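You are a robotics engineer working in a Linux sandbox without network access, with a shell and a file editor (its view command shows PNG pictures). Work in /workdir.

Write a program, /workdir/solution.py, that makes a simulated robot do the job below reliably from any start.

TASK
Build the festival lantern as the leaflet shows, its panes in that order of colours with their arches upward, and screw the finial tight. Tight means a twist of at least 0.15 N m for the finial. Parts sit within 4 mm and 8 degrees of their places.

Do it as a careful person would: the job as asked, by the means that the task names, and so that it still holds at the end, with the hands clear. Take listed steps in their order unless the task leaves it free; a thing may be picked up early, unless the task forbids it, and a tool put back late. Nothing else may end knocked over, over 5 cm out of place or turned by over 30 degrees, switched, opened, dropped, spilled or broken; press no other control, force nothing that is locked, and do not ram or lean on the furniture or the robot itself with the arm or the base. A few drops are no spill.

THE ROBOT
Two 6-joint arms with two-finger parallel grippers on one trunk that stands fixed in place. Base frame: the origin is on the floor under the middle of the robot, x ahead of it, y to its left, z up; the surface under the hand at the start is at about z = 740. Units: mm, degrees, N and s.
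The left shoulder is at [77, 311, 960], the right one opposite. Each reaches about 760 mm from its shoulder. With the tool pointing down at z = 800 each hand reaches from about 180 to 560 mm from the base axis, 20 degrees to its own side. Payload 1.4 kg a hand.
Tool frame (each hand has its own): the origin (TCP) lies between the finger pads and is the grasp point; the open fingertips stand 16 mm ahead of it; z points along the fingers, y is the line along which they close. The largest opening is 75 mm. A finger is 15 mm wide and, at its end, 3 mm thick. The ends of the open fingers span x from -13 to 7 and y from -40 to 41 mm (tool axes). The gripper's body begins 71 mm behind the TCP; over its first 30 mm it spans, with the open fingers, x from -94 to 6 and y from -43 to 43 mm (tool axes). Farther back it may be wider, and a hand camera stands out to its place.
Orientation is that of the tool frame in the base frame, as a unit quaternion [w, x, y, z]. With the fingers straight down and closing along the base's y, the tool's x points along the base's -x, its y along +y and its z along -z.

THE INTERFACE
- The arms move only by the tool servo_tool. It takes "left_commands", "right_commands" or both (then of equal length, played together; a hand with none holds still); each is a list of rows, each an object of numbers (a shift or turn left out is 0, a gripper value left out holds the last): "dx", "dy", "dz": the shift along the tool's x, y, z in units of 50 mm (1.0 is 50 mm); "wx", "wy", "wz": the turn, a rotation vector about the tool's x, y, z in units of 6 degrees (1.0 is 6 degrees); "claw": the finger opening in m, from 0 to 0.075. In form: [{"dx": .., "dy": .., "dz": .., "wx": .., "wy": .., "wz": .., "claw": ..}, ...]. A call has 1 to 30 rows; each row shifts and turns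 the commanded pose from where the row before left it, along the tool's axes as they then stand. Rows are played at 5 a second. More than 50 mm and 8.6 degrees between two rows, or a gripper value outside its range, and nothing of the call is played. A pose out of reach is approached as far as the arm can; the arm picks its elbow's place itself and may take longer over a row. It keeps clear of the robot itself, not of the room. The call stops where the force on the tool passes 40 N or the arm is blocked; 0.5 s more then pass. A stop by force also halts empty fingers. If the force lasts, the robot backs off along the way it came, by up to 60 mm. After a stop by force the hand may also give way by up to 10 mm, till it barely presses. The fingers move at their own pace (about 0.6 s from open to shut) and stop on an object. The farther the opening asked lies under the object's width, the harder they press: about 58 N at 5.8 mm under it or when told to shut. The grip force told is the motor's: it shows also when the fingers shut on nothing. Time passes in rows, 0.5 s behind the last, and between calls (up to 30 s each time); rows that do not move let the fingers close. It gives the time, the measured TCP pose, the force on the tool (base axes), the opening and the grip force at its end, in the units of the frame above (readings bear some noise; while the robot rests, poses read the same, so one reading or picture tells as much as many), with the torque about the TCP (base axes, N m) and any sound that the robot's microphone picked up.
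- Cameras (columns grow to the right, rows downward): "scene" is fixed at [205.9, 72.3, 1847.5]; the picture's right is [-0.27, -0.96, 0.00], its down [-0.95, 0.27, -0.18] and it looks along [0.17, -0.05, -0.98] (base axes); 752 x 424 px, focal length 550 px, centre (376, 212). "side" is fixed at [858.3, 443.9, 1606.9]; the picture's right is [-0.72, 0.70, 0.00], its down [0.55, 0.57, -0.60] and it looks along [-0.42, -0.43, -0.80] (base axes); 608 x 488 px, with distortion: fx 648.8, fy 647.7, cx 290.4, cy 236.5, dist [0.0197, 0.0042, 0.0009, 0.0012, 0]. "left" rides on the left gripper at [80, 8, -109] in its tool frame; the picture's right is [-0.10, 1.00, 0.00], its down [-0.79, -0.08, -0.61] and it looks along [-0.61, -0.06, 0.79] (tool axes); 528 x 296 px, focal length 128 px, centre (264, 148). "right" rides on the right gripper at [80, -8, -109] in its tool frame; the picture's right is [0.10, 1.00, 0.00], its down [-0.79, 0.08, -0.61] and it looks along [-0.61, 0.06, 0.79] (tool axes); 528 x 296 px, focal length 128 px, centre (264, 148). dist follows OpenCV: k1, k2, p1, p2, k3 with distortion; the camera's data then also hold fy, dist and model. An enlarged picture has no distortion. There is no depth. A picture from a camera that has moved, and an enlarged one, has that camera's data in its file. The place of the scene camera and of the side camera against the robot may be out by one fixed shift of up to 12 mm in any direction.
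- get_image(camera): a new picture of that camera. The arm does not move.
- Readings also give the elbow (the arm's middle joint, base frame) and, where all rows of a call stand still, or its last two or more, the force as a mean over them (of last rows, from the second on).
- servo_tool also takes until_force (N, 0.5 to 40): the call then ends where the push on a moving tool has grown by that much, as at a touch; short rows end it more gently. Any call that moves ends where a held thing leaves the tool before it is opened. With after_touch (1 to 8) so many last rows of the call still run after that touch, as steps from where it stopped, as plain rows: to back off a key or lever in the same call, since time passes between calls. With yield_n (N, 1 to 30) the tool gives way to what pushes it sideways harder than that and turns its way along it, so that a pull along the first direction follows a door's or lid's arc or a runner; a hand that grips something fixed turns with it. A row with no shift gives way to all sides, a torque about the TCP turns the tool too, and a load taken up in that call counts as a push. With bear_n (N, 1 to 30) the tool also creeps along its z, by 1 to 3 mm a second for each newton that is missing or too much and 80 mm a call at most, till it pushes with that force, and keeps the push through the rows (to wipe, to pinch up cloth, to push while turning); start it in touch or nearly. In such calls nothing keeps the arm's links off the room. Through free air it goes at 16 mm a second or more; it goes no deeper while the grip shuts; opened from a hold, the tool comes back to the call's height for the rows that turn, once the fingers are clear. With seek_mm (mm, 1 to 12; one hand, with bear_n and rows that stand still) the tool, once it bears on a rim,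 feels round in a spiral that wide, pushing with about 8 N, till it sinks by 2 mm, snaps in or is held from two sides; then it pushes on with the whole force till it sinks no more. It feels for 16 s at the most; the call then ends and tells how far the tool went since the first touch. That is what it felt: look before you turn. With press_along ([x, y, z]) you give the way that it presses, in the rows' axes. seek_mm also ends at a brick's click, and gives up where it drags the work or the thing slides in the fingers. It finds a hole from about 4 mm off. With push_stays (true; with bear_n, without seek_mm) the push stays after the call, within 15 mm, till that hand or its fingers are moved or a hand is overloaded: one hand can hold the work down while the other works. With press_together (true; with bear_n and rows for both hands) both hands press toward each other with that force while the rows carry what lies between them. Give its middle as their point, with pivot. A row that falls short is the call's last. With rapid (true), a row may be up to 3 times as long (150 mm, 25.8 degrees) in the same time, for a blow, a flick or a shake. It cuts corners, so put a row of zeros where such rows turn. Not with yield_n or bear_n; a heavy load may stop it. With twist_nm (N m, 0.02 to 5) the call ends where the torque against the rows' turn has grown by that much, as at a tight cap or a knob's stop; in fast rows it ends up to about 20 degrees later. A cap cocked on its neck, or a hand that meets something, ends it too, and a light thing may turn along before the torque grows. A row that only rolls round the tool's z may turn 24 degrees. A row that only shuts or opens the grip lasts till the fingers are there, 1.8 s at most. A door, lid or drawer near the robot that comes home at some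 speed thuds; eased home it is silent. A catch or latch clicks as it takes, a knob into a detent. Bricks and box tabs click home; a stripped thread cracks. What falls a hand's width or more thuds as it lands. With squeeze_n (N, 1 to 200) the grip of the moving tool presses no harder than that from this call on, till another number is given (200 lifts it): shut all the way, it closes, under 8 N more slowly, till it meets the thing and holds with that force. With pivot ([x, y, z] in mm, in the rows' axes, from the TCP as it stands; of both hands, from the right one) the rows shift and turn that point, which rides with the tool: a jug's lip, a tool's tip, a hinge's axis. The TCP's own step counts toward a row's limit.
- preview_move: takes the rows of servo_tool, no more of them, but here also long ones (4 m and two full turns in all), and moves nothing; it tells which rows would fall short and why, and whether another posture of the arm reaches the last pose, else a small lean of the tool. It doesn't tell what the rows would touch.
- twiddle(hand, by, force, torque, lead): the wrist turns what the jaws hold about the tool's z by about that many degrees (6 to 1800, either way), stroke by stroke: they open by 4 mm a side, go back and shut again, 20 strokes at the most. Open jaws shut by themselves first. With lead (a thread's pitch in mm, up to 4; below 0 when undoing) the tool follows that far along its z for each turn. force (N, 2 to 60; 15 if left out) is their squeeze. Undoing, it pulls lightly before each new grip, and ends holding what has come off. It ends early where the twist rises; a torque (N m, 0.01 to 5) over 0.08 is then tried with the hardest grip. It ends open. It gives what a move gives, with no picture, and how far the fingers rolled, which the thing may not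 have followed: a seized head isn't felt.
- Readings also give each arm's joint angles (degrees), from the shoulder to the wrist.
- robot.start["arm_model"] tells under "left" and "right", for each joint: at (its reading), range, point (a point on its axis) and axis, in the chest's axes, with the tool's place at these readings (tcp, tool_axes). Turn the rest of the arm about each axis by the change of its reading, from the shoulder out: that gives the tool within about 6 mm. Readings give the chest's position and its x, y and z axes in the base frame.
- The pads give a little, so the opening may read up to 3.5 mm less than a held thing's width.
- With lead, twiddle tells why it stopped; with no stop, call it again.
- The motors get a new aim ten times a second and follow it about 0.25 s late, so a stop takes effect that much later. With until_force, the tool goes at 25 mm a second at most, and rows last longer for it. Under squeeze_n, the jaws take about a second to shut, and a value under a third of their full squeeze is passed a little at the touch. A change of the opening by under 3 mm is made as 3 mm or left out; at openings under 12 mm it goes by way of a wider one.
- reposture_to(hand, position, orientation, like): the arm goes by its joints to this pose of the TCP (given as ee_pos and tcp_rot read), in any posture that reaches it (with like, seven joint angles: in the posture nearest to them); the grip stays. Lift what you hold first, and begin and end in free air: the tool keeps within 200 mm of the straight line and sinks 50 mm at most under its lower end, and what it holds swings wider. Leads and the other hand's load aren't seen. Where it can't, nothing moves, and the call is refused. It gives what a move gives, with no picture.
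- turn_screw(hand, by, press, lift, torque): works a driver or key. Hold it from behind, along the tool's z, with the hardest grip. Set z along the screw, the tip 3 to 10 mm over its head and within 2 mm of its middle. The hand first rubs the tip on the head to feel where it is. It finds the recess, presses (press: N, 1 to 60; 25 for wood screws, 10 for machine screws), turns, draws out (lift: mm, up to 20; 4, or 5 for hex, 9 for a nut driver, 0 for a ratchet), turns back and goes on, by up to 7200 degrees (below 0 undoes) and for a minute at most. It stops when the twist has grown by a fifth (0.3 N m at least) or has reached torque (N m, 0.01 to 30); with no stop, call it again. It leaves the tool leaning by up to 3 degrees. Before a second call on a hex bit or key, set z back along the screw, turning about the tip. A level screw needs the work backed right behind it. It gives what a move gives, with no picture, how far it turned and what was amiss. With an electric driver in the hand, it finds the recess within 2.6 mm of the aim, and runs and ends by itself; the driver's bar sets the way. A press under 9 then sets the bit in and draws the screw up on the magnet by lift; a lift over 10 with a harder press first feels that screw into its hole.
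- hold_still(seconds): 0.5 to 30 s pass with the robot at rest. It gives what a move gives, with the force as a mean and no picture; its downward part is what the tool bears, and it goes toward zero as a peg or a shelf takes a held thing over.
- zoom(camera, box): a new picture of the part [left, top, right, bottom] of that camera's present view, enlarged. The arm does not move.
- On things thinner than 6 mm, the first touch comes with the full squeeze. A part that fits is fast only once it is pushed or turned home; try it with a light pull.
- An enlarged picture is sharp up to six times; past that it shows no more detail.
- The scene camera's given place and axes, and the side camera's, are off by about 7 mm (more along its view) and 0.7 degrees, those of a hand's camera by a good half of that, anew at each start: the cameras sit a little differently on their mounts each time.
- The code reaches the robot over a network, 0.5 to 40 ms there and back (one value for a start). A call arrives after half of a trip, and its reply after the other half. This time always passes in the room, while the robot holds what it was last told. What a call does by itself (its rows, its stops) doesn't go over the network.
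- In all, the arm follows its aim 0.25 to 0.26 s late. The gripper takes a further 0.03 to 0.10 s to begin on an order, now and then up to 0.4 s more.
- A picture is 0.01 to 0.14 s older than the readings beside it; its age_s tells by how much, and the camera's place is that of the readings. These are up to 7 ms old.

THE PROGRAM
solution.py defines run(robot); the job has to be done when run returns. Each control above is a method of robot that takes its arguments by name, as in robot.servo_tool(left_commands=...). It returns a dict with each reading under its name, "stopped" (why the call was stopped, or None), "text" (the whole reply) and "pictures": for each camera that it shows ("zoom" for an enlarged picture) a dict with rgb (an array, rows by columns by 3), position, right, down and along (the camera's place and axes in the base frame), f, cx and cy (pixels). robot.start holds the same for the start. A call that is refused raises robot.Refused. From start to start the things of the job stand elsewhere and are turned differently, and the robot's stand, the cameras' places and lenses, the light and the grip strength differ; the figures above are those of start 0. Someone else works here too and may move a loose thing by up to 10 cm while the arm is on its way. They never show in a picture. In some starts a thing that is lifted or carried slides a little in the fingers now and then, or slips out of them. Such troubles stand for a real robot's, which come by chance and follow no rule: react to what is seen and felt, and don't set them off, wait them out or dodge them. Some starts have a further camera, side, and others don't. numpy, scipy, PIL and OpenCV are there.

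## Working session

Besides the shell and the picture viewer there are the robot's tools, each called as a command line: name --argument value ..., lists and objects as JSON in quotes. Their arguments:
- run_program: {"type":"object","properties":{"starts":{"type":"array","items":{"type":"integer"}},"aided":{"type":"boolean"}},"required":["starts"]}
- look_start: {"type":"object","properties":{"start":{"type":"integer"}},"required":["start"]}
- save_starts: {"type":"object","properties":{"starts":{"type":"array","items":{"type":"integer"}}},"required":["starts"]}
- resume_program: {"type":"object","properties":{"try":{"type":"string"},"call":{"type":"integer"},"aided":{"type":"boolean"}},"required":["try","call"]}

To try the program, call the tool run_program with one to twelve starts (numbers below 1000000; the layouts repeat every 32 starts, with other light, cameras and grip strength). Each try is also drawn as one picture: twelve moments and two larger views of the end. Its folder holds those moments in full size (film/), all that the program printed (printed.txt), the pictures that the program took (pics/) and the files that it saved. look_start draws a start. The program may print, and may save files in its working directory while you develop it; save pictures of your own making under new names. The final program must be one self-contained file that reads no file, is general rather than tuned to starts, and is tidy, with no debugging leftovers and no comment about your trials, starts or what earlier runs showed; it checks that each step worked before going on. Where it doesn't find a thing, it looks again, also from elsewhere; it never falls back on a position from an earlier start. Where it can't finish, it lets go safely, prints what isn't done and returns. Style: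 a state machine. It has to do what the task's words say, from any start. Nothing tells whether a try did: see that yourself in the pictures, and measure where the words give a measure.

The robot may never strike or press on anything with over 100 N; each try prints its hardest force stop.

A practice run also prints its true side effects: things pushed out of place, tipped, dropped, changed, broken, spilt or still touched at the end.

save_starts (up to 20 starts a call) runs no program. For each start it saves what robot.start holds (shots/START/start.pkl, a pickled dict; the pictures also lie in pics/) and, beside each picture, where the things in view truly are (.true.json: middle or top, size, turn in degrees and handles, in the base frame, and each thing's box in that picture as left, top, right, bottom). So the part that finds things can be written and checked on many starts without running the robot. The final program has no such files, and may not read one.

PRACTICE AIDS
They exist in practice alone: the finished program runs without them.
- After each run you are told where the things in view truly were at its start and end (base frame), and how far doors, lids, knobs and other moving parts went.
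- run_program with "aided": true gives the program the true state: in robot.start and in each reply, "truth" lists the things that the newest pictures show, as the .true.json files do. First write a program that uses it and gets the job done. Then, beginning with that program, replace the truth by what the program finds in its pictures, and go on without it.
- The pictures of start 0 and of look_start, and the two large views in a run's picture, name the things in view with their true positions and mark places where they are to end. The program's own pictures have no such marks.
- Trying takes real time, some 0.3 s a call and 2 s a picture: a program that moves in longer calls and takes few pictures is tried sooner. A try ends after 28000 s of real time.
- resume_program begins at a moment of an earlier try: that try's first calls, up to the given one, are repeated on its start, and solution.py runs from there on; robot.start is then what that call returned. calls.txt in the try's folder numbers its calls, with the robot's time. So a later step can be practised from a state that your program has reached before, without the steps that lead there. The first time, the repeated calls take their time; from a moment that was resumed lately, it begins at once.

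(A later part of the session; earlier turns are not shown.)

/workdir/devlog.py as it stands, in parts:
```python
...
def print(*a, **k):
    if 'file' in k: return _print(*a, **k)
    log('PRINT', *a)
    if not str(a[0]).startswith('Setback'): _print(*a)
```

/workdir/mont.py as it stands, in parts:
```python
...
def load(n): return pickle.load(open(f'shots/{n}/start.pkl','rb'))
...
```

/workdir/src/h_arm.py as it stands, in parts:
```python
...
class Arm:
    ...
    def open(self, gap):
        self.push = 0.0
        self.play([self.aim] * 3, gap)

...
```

```bash
cd /workdir && cat > an54.py <<'E'
import pickle,glob,numpy as np
rows=[]
for f in sorted(glob.glob('runs/054_start*/rows.pkl')):
    r=pickle.load(open(f,'rb')); st=int(f.split('start')[1].split('/')[0])
    for x in r: x['st']=st
    rows+=r
    print(st,len(r),'booms',sum(x['boom'] for x in r))
print(len(rows))
for p in (0,2,5):
    R=[x for x in rows if x['push']==p]
    dy=[]
    for x in R:
        if not x['boom']:
            dy.append(max(abs((b[0]-a[0]+180)%360-180) for i,(a,b) in enumerate(zip(x['a'],x['b']))))
    print('push',p,'n',len(R),'booms',sum(x['boom'] for x in R),'yaw change pct',np.percentile(dy,[50,75,90,95,99]).round(1))
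print('by tilt')
for lo,hi in ((0,.5),(.5,1.5),(1.5,2.5),(2.5,9)):
    R=[x for x in rows if lo<=x['a'][x['k']][1]<hi]
    print(lo,hi,len(R),sum(x['boom'] for x in R))
print('booms')
for x in rows:
    if x['boom']: print(x['st'],x['n'],'k',x['k'],'push',x['push'],x['a'][x['k']],np.round(x['jump'],1),np.round(x['F0'],1),np.round(x['F1'],1),round(x['tilt']))
E
python3 an54.py | cut -c1-200 | head -70; grep -c "boom at shut" runs/054_start*/log.txt
```

```text
193 20 booms 2
194 173 booms 1
195 125 booms 1
196 191 booms 0
197 200 booms 0
198 198 booms 0
199 200 booms 0
200 68 booms 1
202 123 booms 0
203 72 booms 4
204 180 booms 1
205 7 booms 1
1557
push 0 n 507 booms 1 yaw change pct [0. 0. 0. 0. 1.]
push 2 n 531 booms 2 yaw change pct [0. 0. 0. 0. 1.]
push 5 n 519 booms 8 yaw change pct [0. 0. 0. 0. 0.]
by tilt
0 0.5 1205 3
0.5 1.5 338 2
1.5 2.5 13 6
2.5 9 1 0
booms
193 13 k 2 push 5.0 (-115.0, 0, 818.0) [12.1 -0.1  0.1] [-0.4  0.2  6.4] [0.4 0.8 0. ] 39
193 19 k 2 push 5.0 (-164.0, 2, 819.0) [-0.3  0.1  0.1] [-0.5 -0.6 -0.4] [-0.5  0.3  0.2] 69
194 82 k 2 push 2.0 (-115.0, 0, 818.0) [ 4.5 -0.4  1.5] [-1.4 -1.2  5. ] [ 0.   0.  -0.2] 39
195 96 k 1 push 5.0 (-112.0, 2, 818.0) [16.5 -2.  -1. ] [-1.8  0.1  6.7] [1.2 0.  0. ] 55
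200 61 k 2 push 5.0 (-141.0, 2, 818.0) [17.3 -2.6 -2. ] [-1.9 -1.9  9.3] [-0.8  0.4  0.2] 55
203 0 k 2 push 5.0 (-120.0, 2, 818.0) [14.  -0.4 -0.9] [-1.3 -0.1  5.7] [ 0.3 -0.8  0.7] 49
203 17 k 2 push 5.0 (-107.0, 1, 818.0) [19.3  1.   0.4] [-1.3  1.2  8.8] [ 0.7  0.  -0.2] 49
203 25 k 2 push 5.0 (-148.0, 2, 818.0) [17.3 -5.  -3.5] [-0.7 -0.8  5.9] [ 0.2 -1.3  0.8] 69
203 45 k 2 push 0.0 (-122.0, 1, 818.0) [-1.5  0.6 -0.5] [-1.9  0.7  3.6] [-0.3  0.3  0.7] 49
204 179 k 2 push 2.0 (-115.0, 0, 818.0) [ 4.8 -0.8  0.6] [-1.2  0.3  3.3] [-0.6  0.2 -0.4] 49
205 6 k 2 push 5.0 (-120.0, 2, 818.0) [13.9 -0.6  1.8] [-0.3  1.5  7. ] [-1.   0.7  0.5] 39
runs/054_start193/log.txt:0
runs/054_start194/log.txt:0
runs/054_start195/log.txt:1
runs/054_start196/log.txt:0
runs/054_start197/log.txt:0
runs/054_start198/log.txt:0
runs/054_start199/log.txt:0
runs/054_start200/log.txt:2
runs/054_start202/log.txt:2
runs/054_start203/log.txt:0
runs/054_start204/log.txt:0
runs/054_start205/log.txt:0
```

```bash
cd /workdir && cat src/k_job.py | sed -n 1,420p
```

```text
# ---------------------------------------------------------------------------- the job

class State(enum.Enum):
    (SURVEY, CHOOSE, EXAMINE, PLAN, FETCH, CARRY, FIT, RELEASE, CHECK, THREAD, TUG, REACH, REGRIP, RUN_DOWN, TIGHTEN,
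     RECOVER, SEARCH, NUDGE, FINISH, GIVE_UP, END) = range(21)


@dataclasses.dataclass(eq=False)
class Step:
    """What the leaflet asks for at one spot, and the part that sits there."""
    name: str
    spot: Spot
    part: Part = None
    delays: int = 0     # how often it has been left for later

    @property
    def turn(self):
        """Sorts the steps as the leaflet does, and among pillars or panes puts those last that have been left."""
        kind = 'pane' if self.name in PANE_COLOURS else self.name
        return ('holder', 'candle', 'pillar', 'pane', 'ring', 'dome', 'bead', 'finial').index(kind), self.delays


def leaflet(room, shoulder):
    """The steps in the leaflet's order. Among pillars and among panes, those farthest from a shoulder come first."""
    def far_first(steps):
        return sorted(steps, key=lambda step: -norm(step.spot.T[:2, 3] - shoulder[:2]))

    base, kit = room.base, {part.name: part for part in room.parts}
    pillars = [Step('pillar', Spot(pose(polar(SOCKET_RADIUS, angle, FLOOR_Z)), 12, 0.2, base)) for angle in range(30, 360, 60)]
    panes = [Step(PANE_COLOURS[angle // 60 % 3], Spot(spun(angle, polar(SLOT_RADIUS, angle, FLOOR_Z)), 12, 0.4, base,
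                                                      [[15 * UP, polar(aside, angle, 19)] for aside in (18, -18)]))
             for angle in range(0, 360, 60)]
    return [Step('holder', Spot(pose(FLOOR_Z * UP), 4.4, 0.5, base)),
            Step('candle', Spot(pose(8 * UP), 8, 0.5, kit['holder'])),
            *far_first(pillars), *far_first(panes),
            Step('ring', Spot(pose(106 * UP), 16, 1.5, base)),
            Step('dome', Spot(pose(5 * UP), 7, 1.2, kit['ring'])),
            Step('bead', Spot(pose(68 * UP), 22, 0.4, kit['dome'])),
            Step('finial', Spot(pose(88.6 * UP), 0, 0.3, kit['dome']))]


class Job:
    LOOSE = ('dome', 'ring', 'candle', 'holder', 'bead', 'finial')
    PATIENCE = 14   # how many setbacks one step may have
    SEATED = 82.5   # the finial's height on the dome when it is down on the bead
    TIGHT = 0.24    # N m: what the leaflet asks for, and a share for the joints' friction
    LIGHT_PUSH, FIRM_PUSH = 6.0, 22.0   # N: they keep the dome from turning along with the finial
    LOOSE_HOLD = 3.0    # N: in this squeeze a pane can swing upright between the pads
    SEEMING_LEAN = 0.007    # how far an upright pillar seems to lean toward the camera right over it
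    SEAT_PUSH = 2.0     # N: it keeps a pillar down in its socket while the fingers let go

    def __init__(self, robot):
        self.robot = robot
        self.arms = [Arm(robot, side) for side in ('left', 'right')]
        self.overhead = Eye(robot, 'scene')
        self.room = self.steps = self.step = self.part = None
        self.arm = self.witness = None          # the arm that works, and the other one if it looks on
        self.take = self.put = self.asides = None
        self.doubtful, self.blanks = [], []     # parts that have to be looked for, and places where one was not found
        self.setbacks = self.misfits = self.progress = 0
        self.hold = self.ends = None            # how the hand holds the finial, and how far it can swing round it
        self.angle, self.trim, self.heights, self.dragged = 0.0, np.zeros(3), [], False

    def run(self, state=State.SURVEY):
        last_resort = {State.GIVE_UP: State.FINISH, State.FINISH: State.END}
        while state is not State.END:
            if self.setbacks > self.PATIENCE and state not in last_resort:
                state = State.GIVE_UP
            try:
                state = getattr(self, state.name.lower())()
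            except (Setback, self.robot.Refused, ArithmeticError, ValueError) as setback:
                print(f'Setback: {setback}')
                self.setbacks += 1
                state = last_resort.get(state, State.RECOVER)

    # looking

    def scene(self, *without):
        return self.room.scene(*without) + [body for arm in self.arms for body in (arm.tool, arm.eye.body)]

    def onlookers(self, arm, point):
        """The arms whose cameras have a near view of a point: this one, and the other if it watches the lantern."""
        return [arm] + [self.witness] * (self.witness not in (None, arm) and norm(point[:2]) < 130)

    def observe(self, arm, focus, radius, parts=None, coarse=False, wobble=1.0):
        """Looks through the hands' cameras, and corrects the poses of the hands and of some parts."""
        parts, base = parts or {}, self.room.base
        doubt, scene, onlookers = arm.doubt(wobble), self.scene(), self.onlookers(arm, focus)
        marks = self.room.fixtures + [part for part in self.room.parts if part.steady and part not in parts]
        views = [arm.eye.look()] + [each.eye.zoom(focus, radius) for each in onlookers]
        pixels = math.sqrt(np.trace(doubt[:3, :3])) + 3 * math.sqrt(np.trace(doubt[3:, 3:]))
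        Match(views[:1], scene, {arm.tool: doubt}, [each for each in (24, 16, 10, 6) if each < 3 * pixels] + [4], marks)
        if coarse:
            Match(views[1:], scene, parts, [20, 14, 9], list(parts), 4.0)
        match = Match(views[:1], scene, {base: [1, 1, 0.01, 0.01, 0.01, 1]}, [4], [base])
        if match.support()[1] < 0.6 and match.count() > 10:
            blame(views[0], scene, marks, {base: [15, 15, 0.01, 0.01, 0.01, 8], arm.tool: [5, 5, 5, 1, 1, 1]})
        free = {arm.tool: doubt, base: [0.5, 0.5, 0.01, 0.01, 0.01, 0.3], **parts}
        free.update({each.tool: [0.2, 0.2, 0.2, 0.04, 0.04, 0.04] for each in onlookers[1:]})
        match = Match(views, scene, free, [7, 5, 4], marks + list(parts))
        arm.learn(arm.tool.T, match.doubt(arm.tool))
        return views, match

    def calibrate(self, arm):
        """Finds where a hand's camera sits, from the fingertips, and gets a first idea of the arm's faults."""
        for place, tilt, swing in (((370, 200, 960), 25, 0), ((400, 130, 930), 35, 25), ((380, 200, 920), 15, -20)):
            elsewhere = RANDOM.uniform(-12, 12, 3) * min(self.setbacks, 4)
            self.travel(arm, self.posture(arm, place + elsewhere, tilt, swing), 50)
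            if arm.ready or arm.find_fingertips():
                self.observe(arm, np.zeros(3), 110)
        if not arm.ready:
            raise Setback(f'the {arm.side} camera does not show the fingers')

    def sight(self, part, shift):
        """Looks at a resting part that may be off by so much."""
        if part.steady:
            doubt = part.doubt((0.25, 0.25, 0.1), 0.6, about=np.zeros(3))
        elif part.perched:
            doubt = part.doubt((shift, shift, 0.4), 0.6, 1.5)
        else:
            doubt = part.doubt((shift, shift, 0.25), 0.15, 2 * shift)
        views, match = self.observe(self.arm, part.centre, part.radius + 22 + 3 * shift, {part: doubt}, shift >= 3)
        others = self.scene(part)
        glimpsed = shift <= 1 and match.support(part)[1] > 0.2     # so near, the fingers hide and shade it
        if belied(part, views[1], others) if part.steady else not (glimpsed or borne_out(part, match, views[1:], others)):
            raise Setback(f'the {part.name} is not where it was')

    def watch(self, wobble=1.0):
        """Looks at the part in the hand, and at what it goes onto. Gives its shift from its seat."""
        arm, part, bearer, before = self.arm, self.part, self.put.spot.parent, self.part.T
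        onlookers, near = self.onlookers(arm, part.centre), norm(part.world[:3, 3] - self.put.seat[:3, 3]) < 60
        parts = {part: part.doubt_in_hand(1.2 * len(onlookers))}
        while isinstance(bearer, Part) and near:
            parts[bearer] = bearer.doubt((0.7, 0.7, 0.1), 0.1)
            bearer = bearer.parent
        _, match = self.observe(arm, part.world[:3, 3], max(40, 0.8 * part.radius + 15), parts, wobble=wobble)
        if not arm.grips(self.put.grip.width, np.inf):
            raise Setback(f'the {part.name} has left the fingers')
        edge_on = part.name in PANE_COLOURS and self.put.grip.width < 10 and len(onlookers) == 1
        faint = edge_on or part.name == 'bead' or match.count(part) < 12
        if not faint and (match.support(part)[1] < 0.6 or part.slide_from(before) > 2):
            views = [each.eye.zoom(part.centre, part.radius + 25) for each in onlookers]
            if not find_in_hand(views, part, self.scene(part), before):
                part.T = before
                if near and (self.put.spot.mouth or self.put.spot.parent):
                    self.misfits += 1
                    raise Setback(f'the {part.name} is not to be seen in the hand')
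            if part.slide_from(before) > 7:
                raise Setback(f'the {part.name} has slid in the fingers')
        return part.world[:3, 3] - self.put.seat[:3, 3]

    def lift(self):
        """How high the highest point of the held part's foot is over its seat."""
        height = self.watch(2)[2]
        return height + self.part.half_width * norm(np.cross(self.part.world[:3, 2], self.put.seat[:3, 2]))

    def take_stock(self, view):
        """Notes the parts that a view does not show where they ought to be, as far as a hand can still get at them."""
        roofed = any(step.part for step in self.steps if step.name == 'ring')
        for part in self.room.parts:
            covered = (roofed and part.parent) or any(other.parent is part for other in self.room.parts)
            if not covered and part not in self.doubtful + [self.part] and belied(part, view, self.scene(part)):
                self.doubtful.append(part)

    def overview(self):
        """Enlarged pictures of the table from above, with the arms out of the way."""
        for arm in self.arms:
            self.park(arm)
        self.overhead.look()
        middles = (-40, 230), (-40, -60), (-40, -350), (190, -350), (190, 150), (-40, -560)
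        return [self.overhead.zoom((x, y, 20), 215) for x, y in middles]

    def vantages(self):
        """Further sets of pictures of the table, from the hands' cameras in one place after another."""
        for arm, place in itertools.product(self.arms[::-1], ((430, 130, 1020), (450, 400, 1000), (300, 150, 1020))):
            self.employ(arm)
            self.travel(arm, self.posture(arm, place, 15), 75)
            self.observe(arm, np.zeros(3), 110, wobble=3)
            x, y, _ = arm.eye.body.world[:3, 3]
            yield [arm.eye.zoom((x + ahead, y + aside, 0), 130) for ahead in (20, 220) for aside in (-110, 110)]

    def locate(self, part, overview):
        """Searches the whole table for a part."""
        ruled_out = [a for a, b in itertools.combinations(self.blanks, 2) if norm(a - b) < 15]
        for views in itertools.chain([overview], self.vantages()):
            if find_part(views, part, self.scene(part), ruled_out):
                return
        self.blanks = []
        self.setbacks += 4
        raise Setback(f'the {part.name} is not to be seen')

    # moving

    def posture(self, arm, place, tilt, swing=0):
        """The joint angles for a place in the robot's frame (on the arm's own side), with the hand tilted outward."""
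        place = np.multiply(place, [1, arm.outward, 1])
        rotation = turn([0, 0, heading(place - arm.linkage.root) - swing * arm.outward]) @ DOWN @ turn([0, -tilt, 0])
        return arm.linkage.solve(pose(place, rotation)) + arm.faults[:6]

    def partner(self, arm):
        return self.arms[arm is self.arms[0]]

    def travel(self, arm, joints, gap=None):
        try:
            way = route(self.room, arm, joints, arm.gap if gap is None else max(gap, arm.gap))
            if arm is self.arm and self.witness and arm.distance(way, self.witness) < ELBOW_ROOM:
                self.park(self.witness)
            arm.follow(way, gap)
        except Setback:
            self.room.mishaps.append(arm.pose_at(joints))
            raise

    def park(self, arm):
        joints = self.posture(arm, (190, 500, 1000), 0)
        if arm is self.witness:
            self.witness = None
        if np.abs(joints - arm.joints).max() > 6:
            self.travel(arm, joints)

    def employ(self, arm):
        """Makes an arm the one that works."""
        for each in self.arms:
            if not each.ready:
                self.park(self.partner(each))
                self.calibrate(each)
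        if arm is not self.arm:
            self.park(self.partner(arm))
            self.arm, self.witness = arm, None

    def post_witness(self):
        """Brings the other hand's camera to where it sees the work from the side."""
        other, spot = self.partner(self.arm), self.put.spot
        posted = self.witness and not spot.edge_on_from(other.eye.body.world[:3, 3])
        joints = None if posted else lookout(self.room, other, self.arm, spot)
        if joints is not None:
            self.witness = None
            self.travel(other, joints, 75)
            for wobble in (3, 1):
                self.observe(other, np.zeros(3), 110, wobble=wobble)
            self.witness = other

    def bring(self, shift, free=True, push=0.0):
        """Moves the held part to a shift from its seat. The hand turns only where that is worth it."""
        arm, goal = self.arm, shifted(self.put.seat, shift)
        turned = goal @ inverse(self.part.T)
        if not free or apart(goal, self.part.world)[1] < 0.8 or arm.line(turned, 4)[1]:
            turned = shifted(arm.tool.T, (goal - self.part.world)[:3, 3])
        arm.glide(turned, 4, free, push)

    def steer(self, shift, within):
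        """Brings the held part to a shift from its seat, and corrects it by sight."""
        off = np.zeros(3)
        for k in range(7):
            self.bring(shift + 0.3 * off * (k > 1))
            off = self.watch(2) - shift
            landed = not self.put.spot.mouth and shift[2] + off[2] < 0.5    # the finial would now drag the dome along
            if landed or (norm(off[:2]) < within and abs(off[2]) < 2):
                break

    def restance(self, stance, spot, grip=None):
        stance = Planner(self.room, self.arms, self.part, True).stance(stance.arm, grip or stance.grip, spot)
        if not stance:
            raise Setback(f'the hand has no room for the {self.part.name}')
        return stance

    def source(self, part):
        """The spot that a part is taken from."""
        for spot in (step.spot for step in self.steps if step.name == part.name):
            if norm(part.world[:3, 3] - spot.world[:3, 3]) < spot.mouth + 5:
                return Spot(part.world, spot.mouth, ways=spot.ways if spot.slot else None)
        standing = part.name in PANE_COLOURS + ('pillar',) and part.world[2, 2] > 0.9
        return Spot(part.world, 12 * standing, swivels=part.name == 'pillar' and abs(part.world[2, 2]) < 0.5)

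    def holding(self):
        """The grip as it truly is."""
        return dataclasses.replace(self.put.grip, T=inverse(self.part.T))

    def book(self, spot):
        """Notes that the part sits at a spot."""
        part = self.part
        part.T = spot.nearest(part)
        doubt = part.doubt((spot.play, spot.play, 0.1), 2 if part.name in PANE_COLOURS else 0.15, 1, np.zeros(3))
        views, _ = self.observe(self.arm, part.centre, part.radius + 20, {part: doubt})
        part.steady, part.known, part.perched = True, True, False
        part.attach(spot.parent)
        for step in self.steps:
            if step.spot is spot:
                step.part = part
        self.take_stock(views[0])

    def unbook(self, part):
        """Notes that it is no longer sure where a part is."""
        part.attach(None)
        part.steady = part.known = False
        for step in self.steps:
            if step.part is part:
                step.part = None

    def open_spots(self, part):
        """The spots in the lantern and the stands that would take a part."""
        return [step.spot for step in self.steps if step.name == part.name and not step.part] + free_stands(self.room, part)

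    # the states

    def survey(self):
        eye, seen = self.overhead, self.overhead.body.T
        eye.body.T = inverse(find_board(eye.look(), 749)) @ seen
        self.settle_board(seen)
        views = self.overview()
        Match([eye.wide], self.room.scene(), {eye.body: [25, 25, 25, 1.5, 1.5, 1.5]}, [14, 8, 5])
        Match(views, self.room.scene(), {eye.body: [10, 10, 10, 0.6, 0.6, 0.6]}, [6, 4])
        self.settle_board(seen)
        for T in PANE_STANDS:
            panes = [Part(colour, T, True) for colour in PANE_COLOURS]
            self.room.parts.append(max(panes, key=lambda pane: evidence(views[:1], pane, self.room.fixtures)[0]))
        loose = [Part(name) for name in self.LOOSE]
        for part in loose:
            if find_part(views, part, self.scene()):
                self.room.parts.append(part)
        for part in loose:
            if part not in self.room.parts:
                self.locate(part, [])
                self.room.parts.append(part)
        self.steps = leaflet(self.room, carry(self.arms[0].foot, self.arms[0].linkage.root))
        return State.CHOOSE

    def settle_board(self, seen):
        board = seen @ inverse(self.overhead.body.T)
        board = spun(heading(board[:3, 0]), board[:3, 3])
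        self.room = Room(board, find_leaflet(self.overhead.wide))
        self.room.parts = [Part('pillar', T, True) for T in PILLAR_STANDS]
        for arm in self.arms:
            arm.board = board
            arm.locate()

    def choose(self):
        if self.doubtful:
            self.part = self.doubtful.pop(0)
            return State.EXAMINE
        done = sum(step.part is not None for step in self.steps)
        if done > self.progress:
            self.progress, self.setbacks = done, max(0, self.setbacks - 5)
        step = min((step for step in self.steps if step.part is None), key=lambda step: step.turn, default=None)
        if step is not self.step:
            self.step, self.part, self.take, self.misfits = step, None, None, 0
            self.asides, self.room.mishaps = itertools.cycle((0, 0, 1.2, -1.2, 2.2, -2.2)), []
        return State.PLAN if step else State.FINISH

    def examine(self):
        """Works out from two sides how the part lies."""
        part, views, from_aside = self.part, [], []
        self.unbook(part)
        place = part.centre
        arms = sorted(self.arms, key=lambda arm: norm(carry(arm.foot, arm.linkage.root) - place) - 70 * (arm is self.arm))
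        arm, posts = max(((arm, viewpoints(self.room, arm, part)) for arm in arms), key=lambda pair: len(pair[1]))
        self.employ(arm)
        for joints in sorted(posts, key=lambda joints: np.abs(joints - arm.joints).max()):
            self.travel(arm, joints)
            wide, near, *from_aside = self.observe(arm, place, part.radius + 32, wobble=2)[0]
            self.take_stock(wide)
            views.append(near.kept())
        views += [view.kept() for view in from_aside]
        spots = [spot for spot in self.open_spots(part) if norm(carry(spot.world, part.middle) - place) < 45]
        if not (views and find_near(views, part, self.room.scene(part), spots)):
            self.blanks.append(place)
            self.setbacks += 1
            return State.SEARCH
        part.known, self.blanks = True, []
        for spot in spots:
            if spot.holds(part):
                self.book(spot)
        if part.name == self.step.name == 'finial' and norm((part.world - self.step.spot.world)[:3, 3] * [2, 2, 1]) < 9:
            part.attach(self.step.spot.parent)
            return State.REACH
        return State.CHOOSE

    def plan(self):
        goal = self.step.spot
        if self.arm and self.arm.load:
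            held = dataclasses.replace(self.put, grip=self.holding(), cost=0.0)
            _, _, put = Planner(self.room, self.arms, self.part, True).next_move([held], goal, self.misfits < 2)
            if not put:
                raise Setback(f'the {self.part.name} cannot be put anywhere as it is held')
            self.put = put
            return State.CARRY
        used = [step.part for step in self.steps]
        parts = sorted((part for part in self.room.parts if part.name == self.step.name and part not in used),
                       key=lambda part: part.known + part.steady * (1000 + part.T[0, 3] + 0.1 * part.T[1, 3]))
        if not parts[0].known:
            self.part = parts[0]
            return State.EXAMINE
        best = (np.inf, None, None)
        for k, part in enumerate(part for part in parts if part.known):
            if best[1] and (k > 1 or not self.part.steady):
                break
            for part.T in part.guises():
                planner = Planner(self.room, self.arms, part)
                move = planner.next_move(planner.takes(self.source(part)), goal)
                if move[0] < best[0] - 1:
                    best, self.part, guise = move, part, part.T
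        if best[0] > 3 * DETOUR:
            self.step.delays += 1
            if self.step.delays == 1:
                return State.CHOOSE
            for twin in self.steps:     # a slot that both hands reach can pass its pane on and be filled again
                if twin.name == self.step.name in PANE_COLOURS and twin.part and not twin.delays:
                    planner = Planner(self.room, self.arms, twin.part)
                    move = planner.link(planner.takes(self.source(twin.part)), goal, best[0] - DETOUR)
                    if move[1]:
                        best, self.part, guise = move, twin.part, twin.part.T
        if not best[1]:
            self.part = parts[0]
            return State.NUDGE
        _, self.take, self.put = best
        self.part.T, self.misfits = guise, 0
        return State.FETCH

    def fetch(self):
```

```bash
cd /workdir && cat src/k_job.py | sed -n 420,820p
```

```text
    def fetch(self):
        arm, part, grip, self.hold = self.take.arm, self.part, self.take.grip, None
        self.employ(arm)
        near = arm.joints_for(shifted(self.take.tool, self.take.back))
        above = raised(arm, near, 40)
        self.travel(arm, near if above is None else above, self.take.opening)
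        self.sight(part, 5 if part.steady else 3)
        take = self.take = self.restance(self.take, self.source(part))
        self.travel(arm, arm.joints_for(shifted(take.tool, take.back)))
        hold = take.offset @ grip.T
        self.sight(part, 1.5)
        for _ in range(6):
            arm.glide(part.world @ hold)
            self.sight(part, 1)
            off = to_step(inverse(part.world @ hold) @ arm.tool.T)
            if abs(off[1]) < 0.8 and norm(off[:3]) < 1.8:
                break
        if grip.scrape:
            arm.glide(shifted(part.world @ hold, -2.5 * UP), 4, False)
        arm.shut(grip.squeeze)
        if not arm.grips(grip.width):
            arm.open(take.opening)
            arm.withdraw(take.back)
            raise Setback(f'the fingers have missed the {part.name}')
        self.unbook(part)
        part.T = part.T @ take.offset
        part.attach(arm.tool)
        part.T = part.pinched(part.T, inverse(grip.T))
        arm.load, part.perched = part, False
        start = arm.tool.T
        for shift in take.way:
            arm.glide(shifted(start, shift), 5, shift is take.way[-1])
        self.watch()
        return State.CARRY

    def carry(self):
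        put = self.put = self.restance(self.put, self.put.spot, self.holding())
        self.travel(self.arm, self.arm.joints_for(shifted(put.tool, put.way[-1])))
        if put.spot.parent:
            self.post_witness()
        self.watch()
        return State.FIT

    def fit(self):
        put, mouth = self.put, self.put.spot.mouth
        trial, leans = max(mouth - 4, 0), put.home.any()
        if put.spot.slot:
            self.steer(put.way[-1], 1.0)
        for _ in range(6):
            aside = next(self.asides) if mouth else 0
            sight = unit((self.part.world - self.arm.eye.body.world)[:3, 3] * [1, 1, 0])
            self.steer(put.way[0] + aside * sight, 0.9 if put.spot.parent or mouth else 3)
            if not mouth:
                break
            if leans:
                self.arm.shut(self.LOOSE_HOLD)
            self.bring(trial * UP + aside * sight, False)
            if self.lift() < (trial + mouth) / 2 + 0.4:
                break
        else:
            self.misfits += 1
            raise Setback(f'the {self.part.name} does not go in')
        if leans:
            self.bring(put.home + 5 * UP, False)
        for _ in range(2):
            if self.part.name == 'pillar' and mouth:
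                self.bring(-0.7 * UP, False, self.SEAT_PUSH)
            else:
                self.bring(put.home - 1.8 * UP * (put.seat[2, 3] < 50), False)
            if leans or not mouth or self.lift() < 2.8:
                return State.RELEASE
        self.misfits += 1
        raise Setback(f'the {self.part.name} does not go home')

    def straighten(self):
        """Stands a seated pillar upright, for one that is let go leaning rocks and may jump from its socket."""
        arm, part, seat = self.arm, self.part, self.put.seat[:3, 3]
        for k in range(7):
            held = carry(part.world, 70 * UP)
            part.attach(None)
            part.T = pose(seat, swing_onto(part.T[:3, 2], held - seat) @ part.T[:3, :3])
            self.observe(arm, part.centre, part.radius + 10, {part: part.doubt((0.25, 0.25, 0.15), 2, 0.1, np.zeros(3))}, wobble=2)
            away = unit((seat - arm.eye.body.world[:3, 3]) * [1, 1, 0])
            axis, rotation = unit(part.T[:3, 2] + self.SEEMING_LEAN * away), part.T[:3, :3]
            part.attach(arm.tool)
            if angle_between(axis, UP) < 0.4 + 0.07 * k:
                break
            arm.glide(pose(seat - 0.7 * UP, swing_onto(axis, UP) @ rotation) @ inverse(part.T), 4, False, self.SEAT_PUSH)

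    def square_up(self):
        """Sees to it that a loosely held pane stands right down in its slot and leans on no pillar."""
        arm, part, spot, held = self.arm, self.part, self.put.spot, self.part.T
        for _ in range(4):
            part.attach(None)
            part.T = spot.nearest(part)
            self.observe(arm, part.centre, part.radius + 10, {part: part.doubt((0.7, 0.7, 1.5), 2.5, 1, np.zeros(3))}, wobble=2)
            _, aside, above = carry(part.world - spot.world, 79 * UP) @ spot.world[:3, :3]
            part.attach(arm.tool)
            part.T = held
            if abs(aside) < 1.7 and above < 1.4:
                break
            arm.shift_aim(spot.world[:3, :3] @ [0, -np.clip(0.8 * aside, -3, 3), -np.clip(above, 0, 1.5)])

    def sway(self):
        """How far the roof stands off the middle of the base."""
        ring = next(part for part in self.room.parts if part.name == 'ring')
        return (ring.world - self.room.base.world)[:3, 3] * [1, 1, 0]

    def unsway(self):
        """Moves the hand till it no longer holds the roof aside, which makes the pillars lean."""
        for _ in range(5):
            if norm(self.sway()) < 1.8:
                break
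            self.arm.glide(shifted(self.arm.tool.T, -self.sway()), 4, False)
            self.watch(2) if self.arm.load else self.watch_roof()

    def release(self):
        arm, part, put = self.arm, self.part, self.put
        if part.name == 'finial' and put.spot is self.step.spot:
            return State.THREAD
        if part.name == 'pillar' and put.spot.mouth:
            self.straighten()
        if put.home.any():
            self.square_up()
        if put.seat[2, 3] > 50:
            self.unsway()
        arm.load = None
        part.attach(None)
        part.T = put.spot.nearest(part)
        arm.open(put.opening)
        arm.withdraw(put.back)
        return State.CHECK

    def check(self):
        part, spot = self.part, self.put.spot
        self.setbacks += 0.5 * (spot is not self.step.spot)
        if not spot.mouth:
            return State.EXAMINE
        views, match = self.observe(self.arm, part.centre, part.radius + 20, {part: part.doubt((1, 1, 2), 4)}, wobble=3)
        if not (borne_out(part, match, views[1:], self.scene(part)) and spot.holds(part)):
            part.T = spot.world
            self.take_stock(views[0])
            raise Setback(f'the {part.name} does not sit in its place')
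        self.book(spot)
        return State.CHOOSE

    def stroke(self, angles, push=0.0, free=False):
        """Swings the hand through these angles about the lantern's axis, ending with this push."""
        centre = self.room.base.world[:3, 3] * [1, 1, 0] + self.part.world[2, 3] * UP + self.trim
        way = self.arm.joints_for(np.array([spun(angle, centre) @ self.hold for angle in angles]))
        self.arm.follow(list(way), free=free, push=push)
        self.angle = angles[-1]

    def swing(self, goal, push=0.0, free=False):
        self.stroke(np.linspace(self.angle, goal, math.ceil(abs(goal - self.angle) / 6 + 0.01) + 1)[1:], push, free)

    def watch_roof(self):
        """Looks at the finial on its stud, and at how the roof is swayed and twisted. Tells whether the finial shows."""
        finial = self.part
        dome, ring = finial.parent, finial.parent.parent
        finial.T = pose(finial.T[2, 3] * UP)
        parts = {finial: finial.doubt((0.3, 0.3, 0.8), 0.5), dome: dome.doubt((0.4, 0.4, 0.1), 0.1),
                 ring: ring.doubt((1.2, 1.2, 0.1), 0.1, 2.5)}
        return self.observe(self.arm, finial.world[:3, 3] - 15 * UP, 60, parts, wobble=2)[1].shows(finial)

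    def centre_roof(self):
        """Looks, and trims the hand's way so that it does not hold the roof aside."""
        self.watch_roof()
        self.trim = self.trim - 0.6 * self.sway()

    def twist(self):
        """How far the roof is turned against the base."""
        return wrap(heading(self.part.parent.parent.T[:3, 0]), 60)

    def ease(self):
        """Lets the roof come back to the middle and square, takes the push off and opens the fingers."""
        for _ in range(6):
            if self.twist() > -2.5:
                break
            self.swing(self.angle + min(5, -self.twist()), self.arm.push)
            self.centre_roof()
        self.trim = np.zeros(3)
        for _ in range(4):
            self.stroke([self.angle] * math.ceil(self.arm.push / 3 + 1))
            self.centre_roof()
            if norm(self.sway()) < 2.2:
                break
        self.arm.open(STROKE_OPENING)
        self.trim = np.zeros(3)

    def thread(self):
        """Starts the thread, in the grip that has brought the finial."""
        arm, part, dome = self.arm, self.part, self.put.spot.parent
        self.park(self.partner(arm))
        self.hold = pose(rotation=swing_onto(part.world[:3, 2], UP) @ part.world[:3, :3]) @ inverse(part.T)
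        self.angle, self.trim = 0.0, (dome.world - self.room.base.world)[:3, 3] * [1, 1, 0]
        low, high = swing_range(self.room, arm, self.put.seat[:3, 3], self.hold, self.LIGHT_PUSH)
        self.stroke([0, 0], self.LIGHT_PUSH / 2)
        self.swing(np.clip(low + 60, 0, high), self.LIGHT_PUSH / 2)
        self.swing(low, self.LIGHT_PUSH)
        self.stroke([low] * 2)
        return State.TUG

    def tug(self):
        """Tries with a light pull whether the finial has caught the thread, for then the dome comes along."""
        def dome_off_its_seat():
            self.observe(arm, dome.centre, 70, {dome: dome.doubt((1, 1, 3), 1)}, True, 2)
            return (dome.world - dome.parent.world @ seated)[:3, 3]

        arm, part, dome = self.arm, self.part, self.put.spot.parent
        self.post_witness()
        self.observe(arm, dome.centre, 70, {dome: dome.doubt((2, 2, 0.1), 0.1), part: part.doubt_in_hand(1.5)}, wobble=3)
        start, seated = arm.tool.T, dome.T
        for pull in (3.5, 6, 9):
            arm.glide(shifted(start, pull * UP), 4, False)
            off = dome_off_its_seat()
            if off[2] > max(2, 0.4 * pull):
                break
            dome.T = seated
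        else:
            self.hold, self.misfits = None, self.misfits + 1
            raise Setback('the finial has not caught the thread')
        for _ in range(4):
            arm.glide(shifted(arm.tool.T, -off), 4, False)
            dome.T = seated
            off = dome_off_its_seat()
            if off[2] < 2:
                break
        arm.load, dome.T, self.heights, self.dragged = None, seated, [], False
        part.attach(dome)
        self.watch_roof()
        self.unsway()
        arm.open(STROKE_OPENING)
        return State.REACH

    def reach(self):
        """Brings the hand that has the longest stroke to the finial."""
        self.step_back()
        arms = [self.arm, self.partner(self.arm)]
        arm, self.hold, *self.ends = best_strokes(self.room, arms, self.part.world[:3, 3], self.FIRM_PUSH)
        self.employ(arm)
        self.park(self.partner(arm))
        self.angle, self.trim = 0.0, np.zeros(3)
        T = pose(self.part.world[:3, 3]) @ self.hold
        self.travel(arm, arm.joints_for(shifted(T, 36 * unit(0.5 * UP - T[:3, 2]))), STROKE_OPENING)
        self.observe(arm, self.part.centre, 60, wobble=3)
        if not self.watch_roof():
            self.part.attach(None)
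            raise Setback('the finial is not on its stud')
        arm.glide(pose(self.part.world[:3, 3]) @ self.hold)
        return State.REGRIP

    def step_back(self):
        """Takes the open hand away from the finial."""
        T = self.arm.tool.T
        if norm(T[:3, 3] - self.part.centre) < 30:
            self.arm.withdraw(32 * unit(0.5 * UP - T[:3, 2]))

    def regrip(self):
        arm, part = self.arm, self.part
        if len(self.heights) > 50:
            return State.GIVE_UP
        self.swing(self.ends[1], free=True)
        for _ in range(4):
            if not self.watch_roof():
                raise Setback('the finial is not to be seen')
            goal = spun(self.angle, part.world[:3, 3]) @ self.hold
            if apart(arm.tool.T, goal)[0] < 1.8:
                break
            arm.glide(goal)
        self.heights.append(part.T[2, 3])
        down = self.dragged and np.mean(self.heights[-2:]) < self.SEATED + 1.5
        stalled = len(self.heights) > 7 and np.mean(self.heights[-7:-4]) - np.mean(self.heights[-3:]) < 0.4
        arm.shut(45 if down or stalled else 25)
        if not arm.grips(self.put.grip.width):
            raise Setback('the fingers have missed the finial')
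        return State.TIGHTEN if down or stalled else State.RUN_DOWN

    def run_down(self):
        self.stroke([self.angle] * 2, self.LIGHT_PUSH)
        self.swing(self.ends[0], self.LIGHT_PUSH)
        self.centre_roof()
        self.dragged = self.twist() < -2
        self.ease()
        return State.REGRIP

    def tighten(self):
        arm, torques = self.arm, [0.0]
        for push in np.linspace(0, self.FIRM_PUSH, 4)[1:]:
            self.stroke([self.angle] * 3, push)
            self.centre_roof()
        while self.angle > self.ends[0] and min(torques[-2:]) < self.TIGHT:
            self.swing(max(self.angle - (12 if torques[-1] < 0.15 else 6), self.ends[0]), self.FIRM_PUSH)
            self.centre_roof()
            torques.append(arm.twist_about(self.part.world[:3, 3]) * (self.twist() < -1.5))
        self.ease()
        if min(torques[-2:]) < self.TIGHT:
            return State.REGRIP
        print(f'The finial is tight: {np.mean(torques[-2:]):.2f} N m.')
        self.step_back()
        self.step.part = self.part
        return State.CHOOSE

    def recover(self):
        arm, part = self.arm, self.part
        if not self.steps:
            return State.SURVEY
        if not arm or not part:
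            return State.CHOOSE
        self.room.mishaps.append(arm.tool.T)
        if self.witness and arm.stopped == 'out of reach':
            self.park(self.witness)
        if part.name == 'finial' and part.rides_on(self.room.base):
            arm.follow([arm.joints] * 4, free=False)
            arm.open(STROKE_OPENING)
            return State.REACH
        if arm.load and arm.grips(0, self.put.grip.width - 4.5):
            self.put = dataclasses.replace(self.put, grip=dataclasses.replace(self.put.grip, width=arm.gap + 1))
            self.misfits += 2
            part.hang_by_its_end()
            self.watch()
        if arm.load and not arm.grips(self.put.grip.width, np.inf):
            arm.load = self.hold = None
            part.attach(None)
            self.robot.hold_still(seconds=2)
            seats = [each.seat for each in (self.put, self.take) if norm((part.T - each.seat)[:2, 3]) < 12]
            part.T = seats[0] if seats else part.resting(part.centre, part.T[:3, :3])
            return State.EXAMINE if seats else State.SEARCH
        if not arm.load:
            return State.EXAMINE
        if self.hold is not None:
            return State.TUG
        off = part.world[:3, 3] - self.put.seat[:3, 3]
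        if norm(off[:2]) < 10 + norm(self.put.home) and off[2] < self.put.way[-1][2]:
            start = shifted(arm.tool.T, -off[2] * UP)
            with contextlib.suppress(Setback):
                for shift in self.put.way:
                    arm.glide(shifted(start, shift), 5, False)
        if self.put.home.any():
            arm.shut(self.put.grip.squeeze)
        return State.PLAN

    def search(self):
        """Looks for the part all over the table."""
        self.locate(self.part, self.overview())
        return State.EXAMINE

    def nudge(self):
        """Pushes a part that no hand can take to where one can."""
        part = self.part
        nudge = None if part.steady else Planner(self.room, self.arms, part).best_nudge()
        if not nudge:
            self.misfits += 1
            if self.misfits % 2 == 0 and not part.steady:   # perhaps something else has been taken for it
                self.blanks = [part.centre] * 2
                return State.SEARCH
            raise Setback(f'no hand can bring the {part.name} to its place')
        arm, start, shift, outcome = nudge
        back = 32 * unit(UP - start[:3, 2])
        self.employ(arm)
        arm.shut(15)
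        self.travel(arm, arm.joints_for(shifted(start, back)))
        self.sight(part, 1.5)
        arm.glide(shifted(start, 4 * UP))
        self.observe(arm, part.centre, part.radius + 25)
        arm.glide(start, 4, False)
        arm.glide(shifted(start, shift), 5, False)
        part.T = outcome
        arm.withdraw(back - 5 * unit(shift))
        self.setbacks += 1
        return State.EXAMINE

    def give_up(self):
        """Sets down what the hand holds."""
        arm = self.arm
        if arm and arm.load:
            planner = Planner(self.room, self.arms, self.part)
            put = next(filter(None, (planner.stance(arm, self.holding(), rest) for rest in planner.rests())), None)
            with contextlib.suppress(Setback):
                if put:
                    self.travel(arm, arm.joints_for(shifted(put.tool, put.way[-1])))
            arm.play([shifted(arm.aim, -10 * k * UP) for k in range(1, 30)], until_force=6)
            arm.load = None
            self.part.attach(None)
        if arm:
            arm.open(min(arm.gap + 14, 75))
            arm.withdraw(30 * unit(UP - arm.tool.T[:3, 2]))
        return State.FINISH

    def finish(self):
        missing = [step.name for step in self.steps if step.part is None] if self.steps else ['the whole lantern']
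        print('Not done: ' + ', '.join(missing) if missing else 'The lantern is built.')
        for arm in self.arms:
            self.park(arm)
        return State.END


def run(robot):
    Job(robot).run()
```

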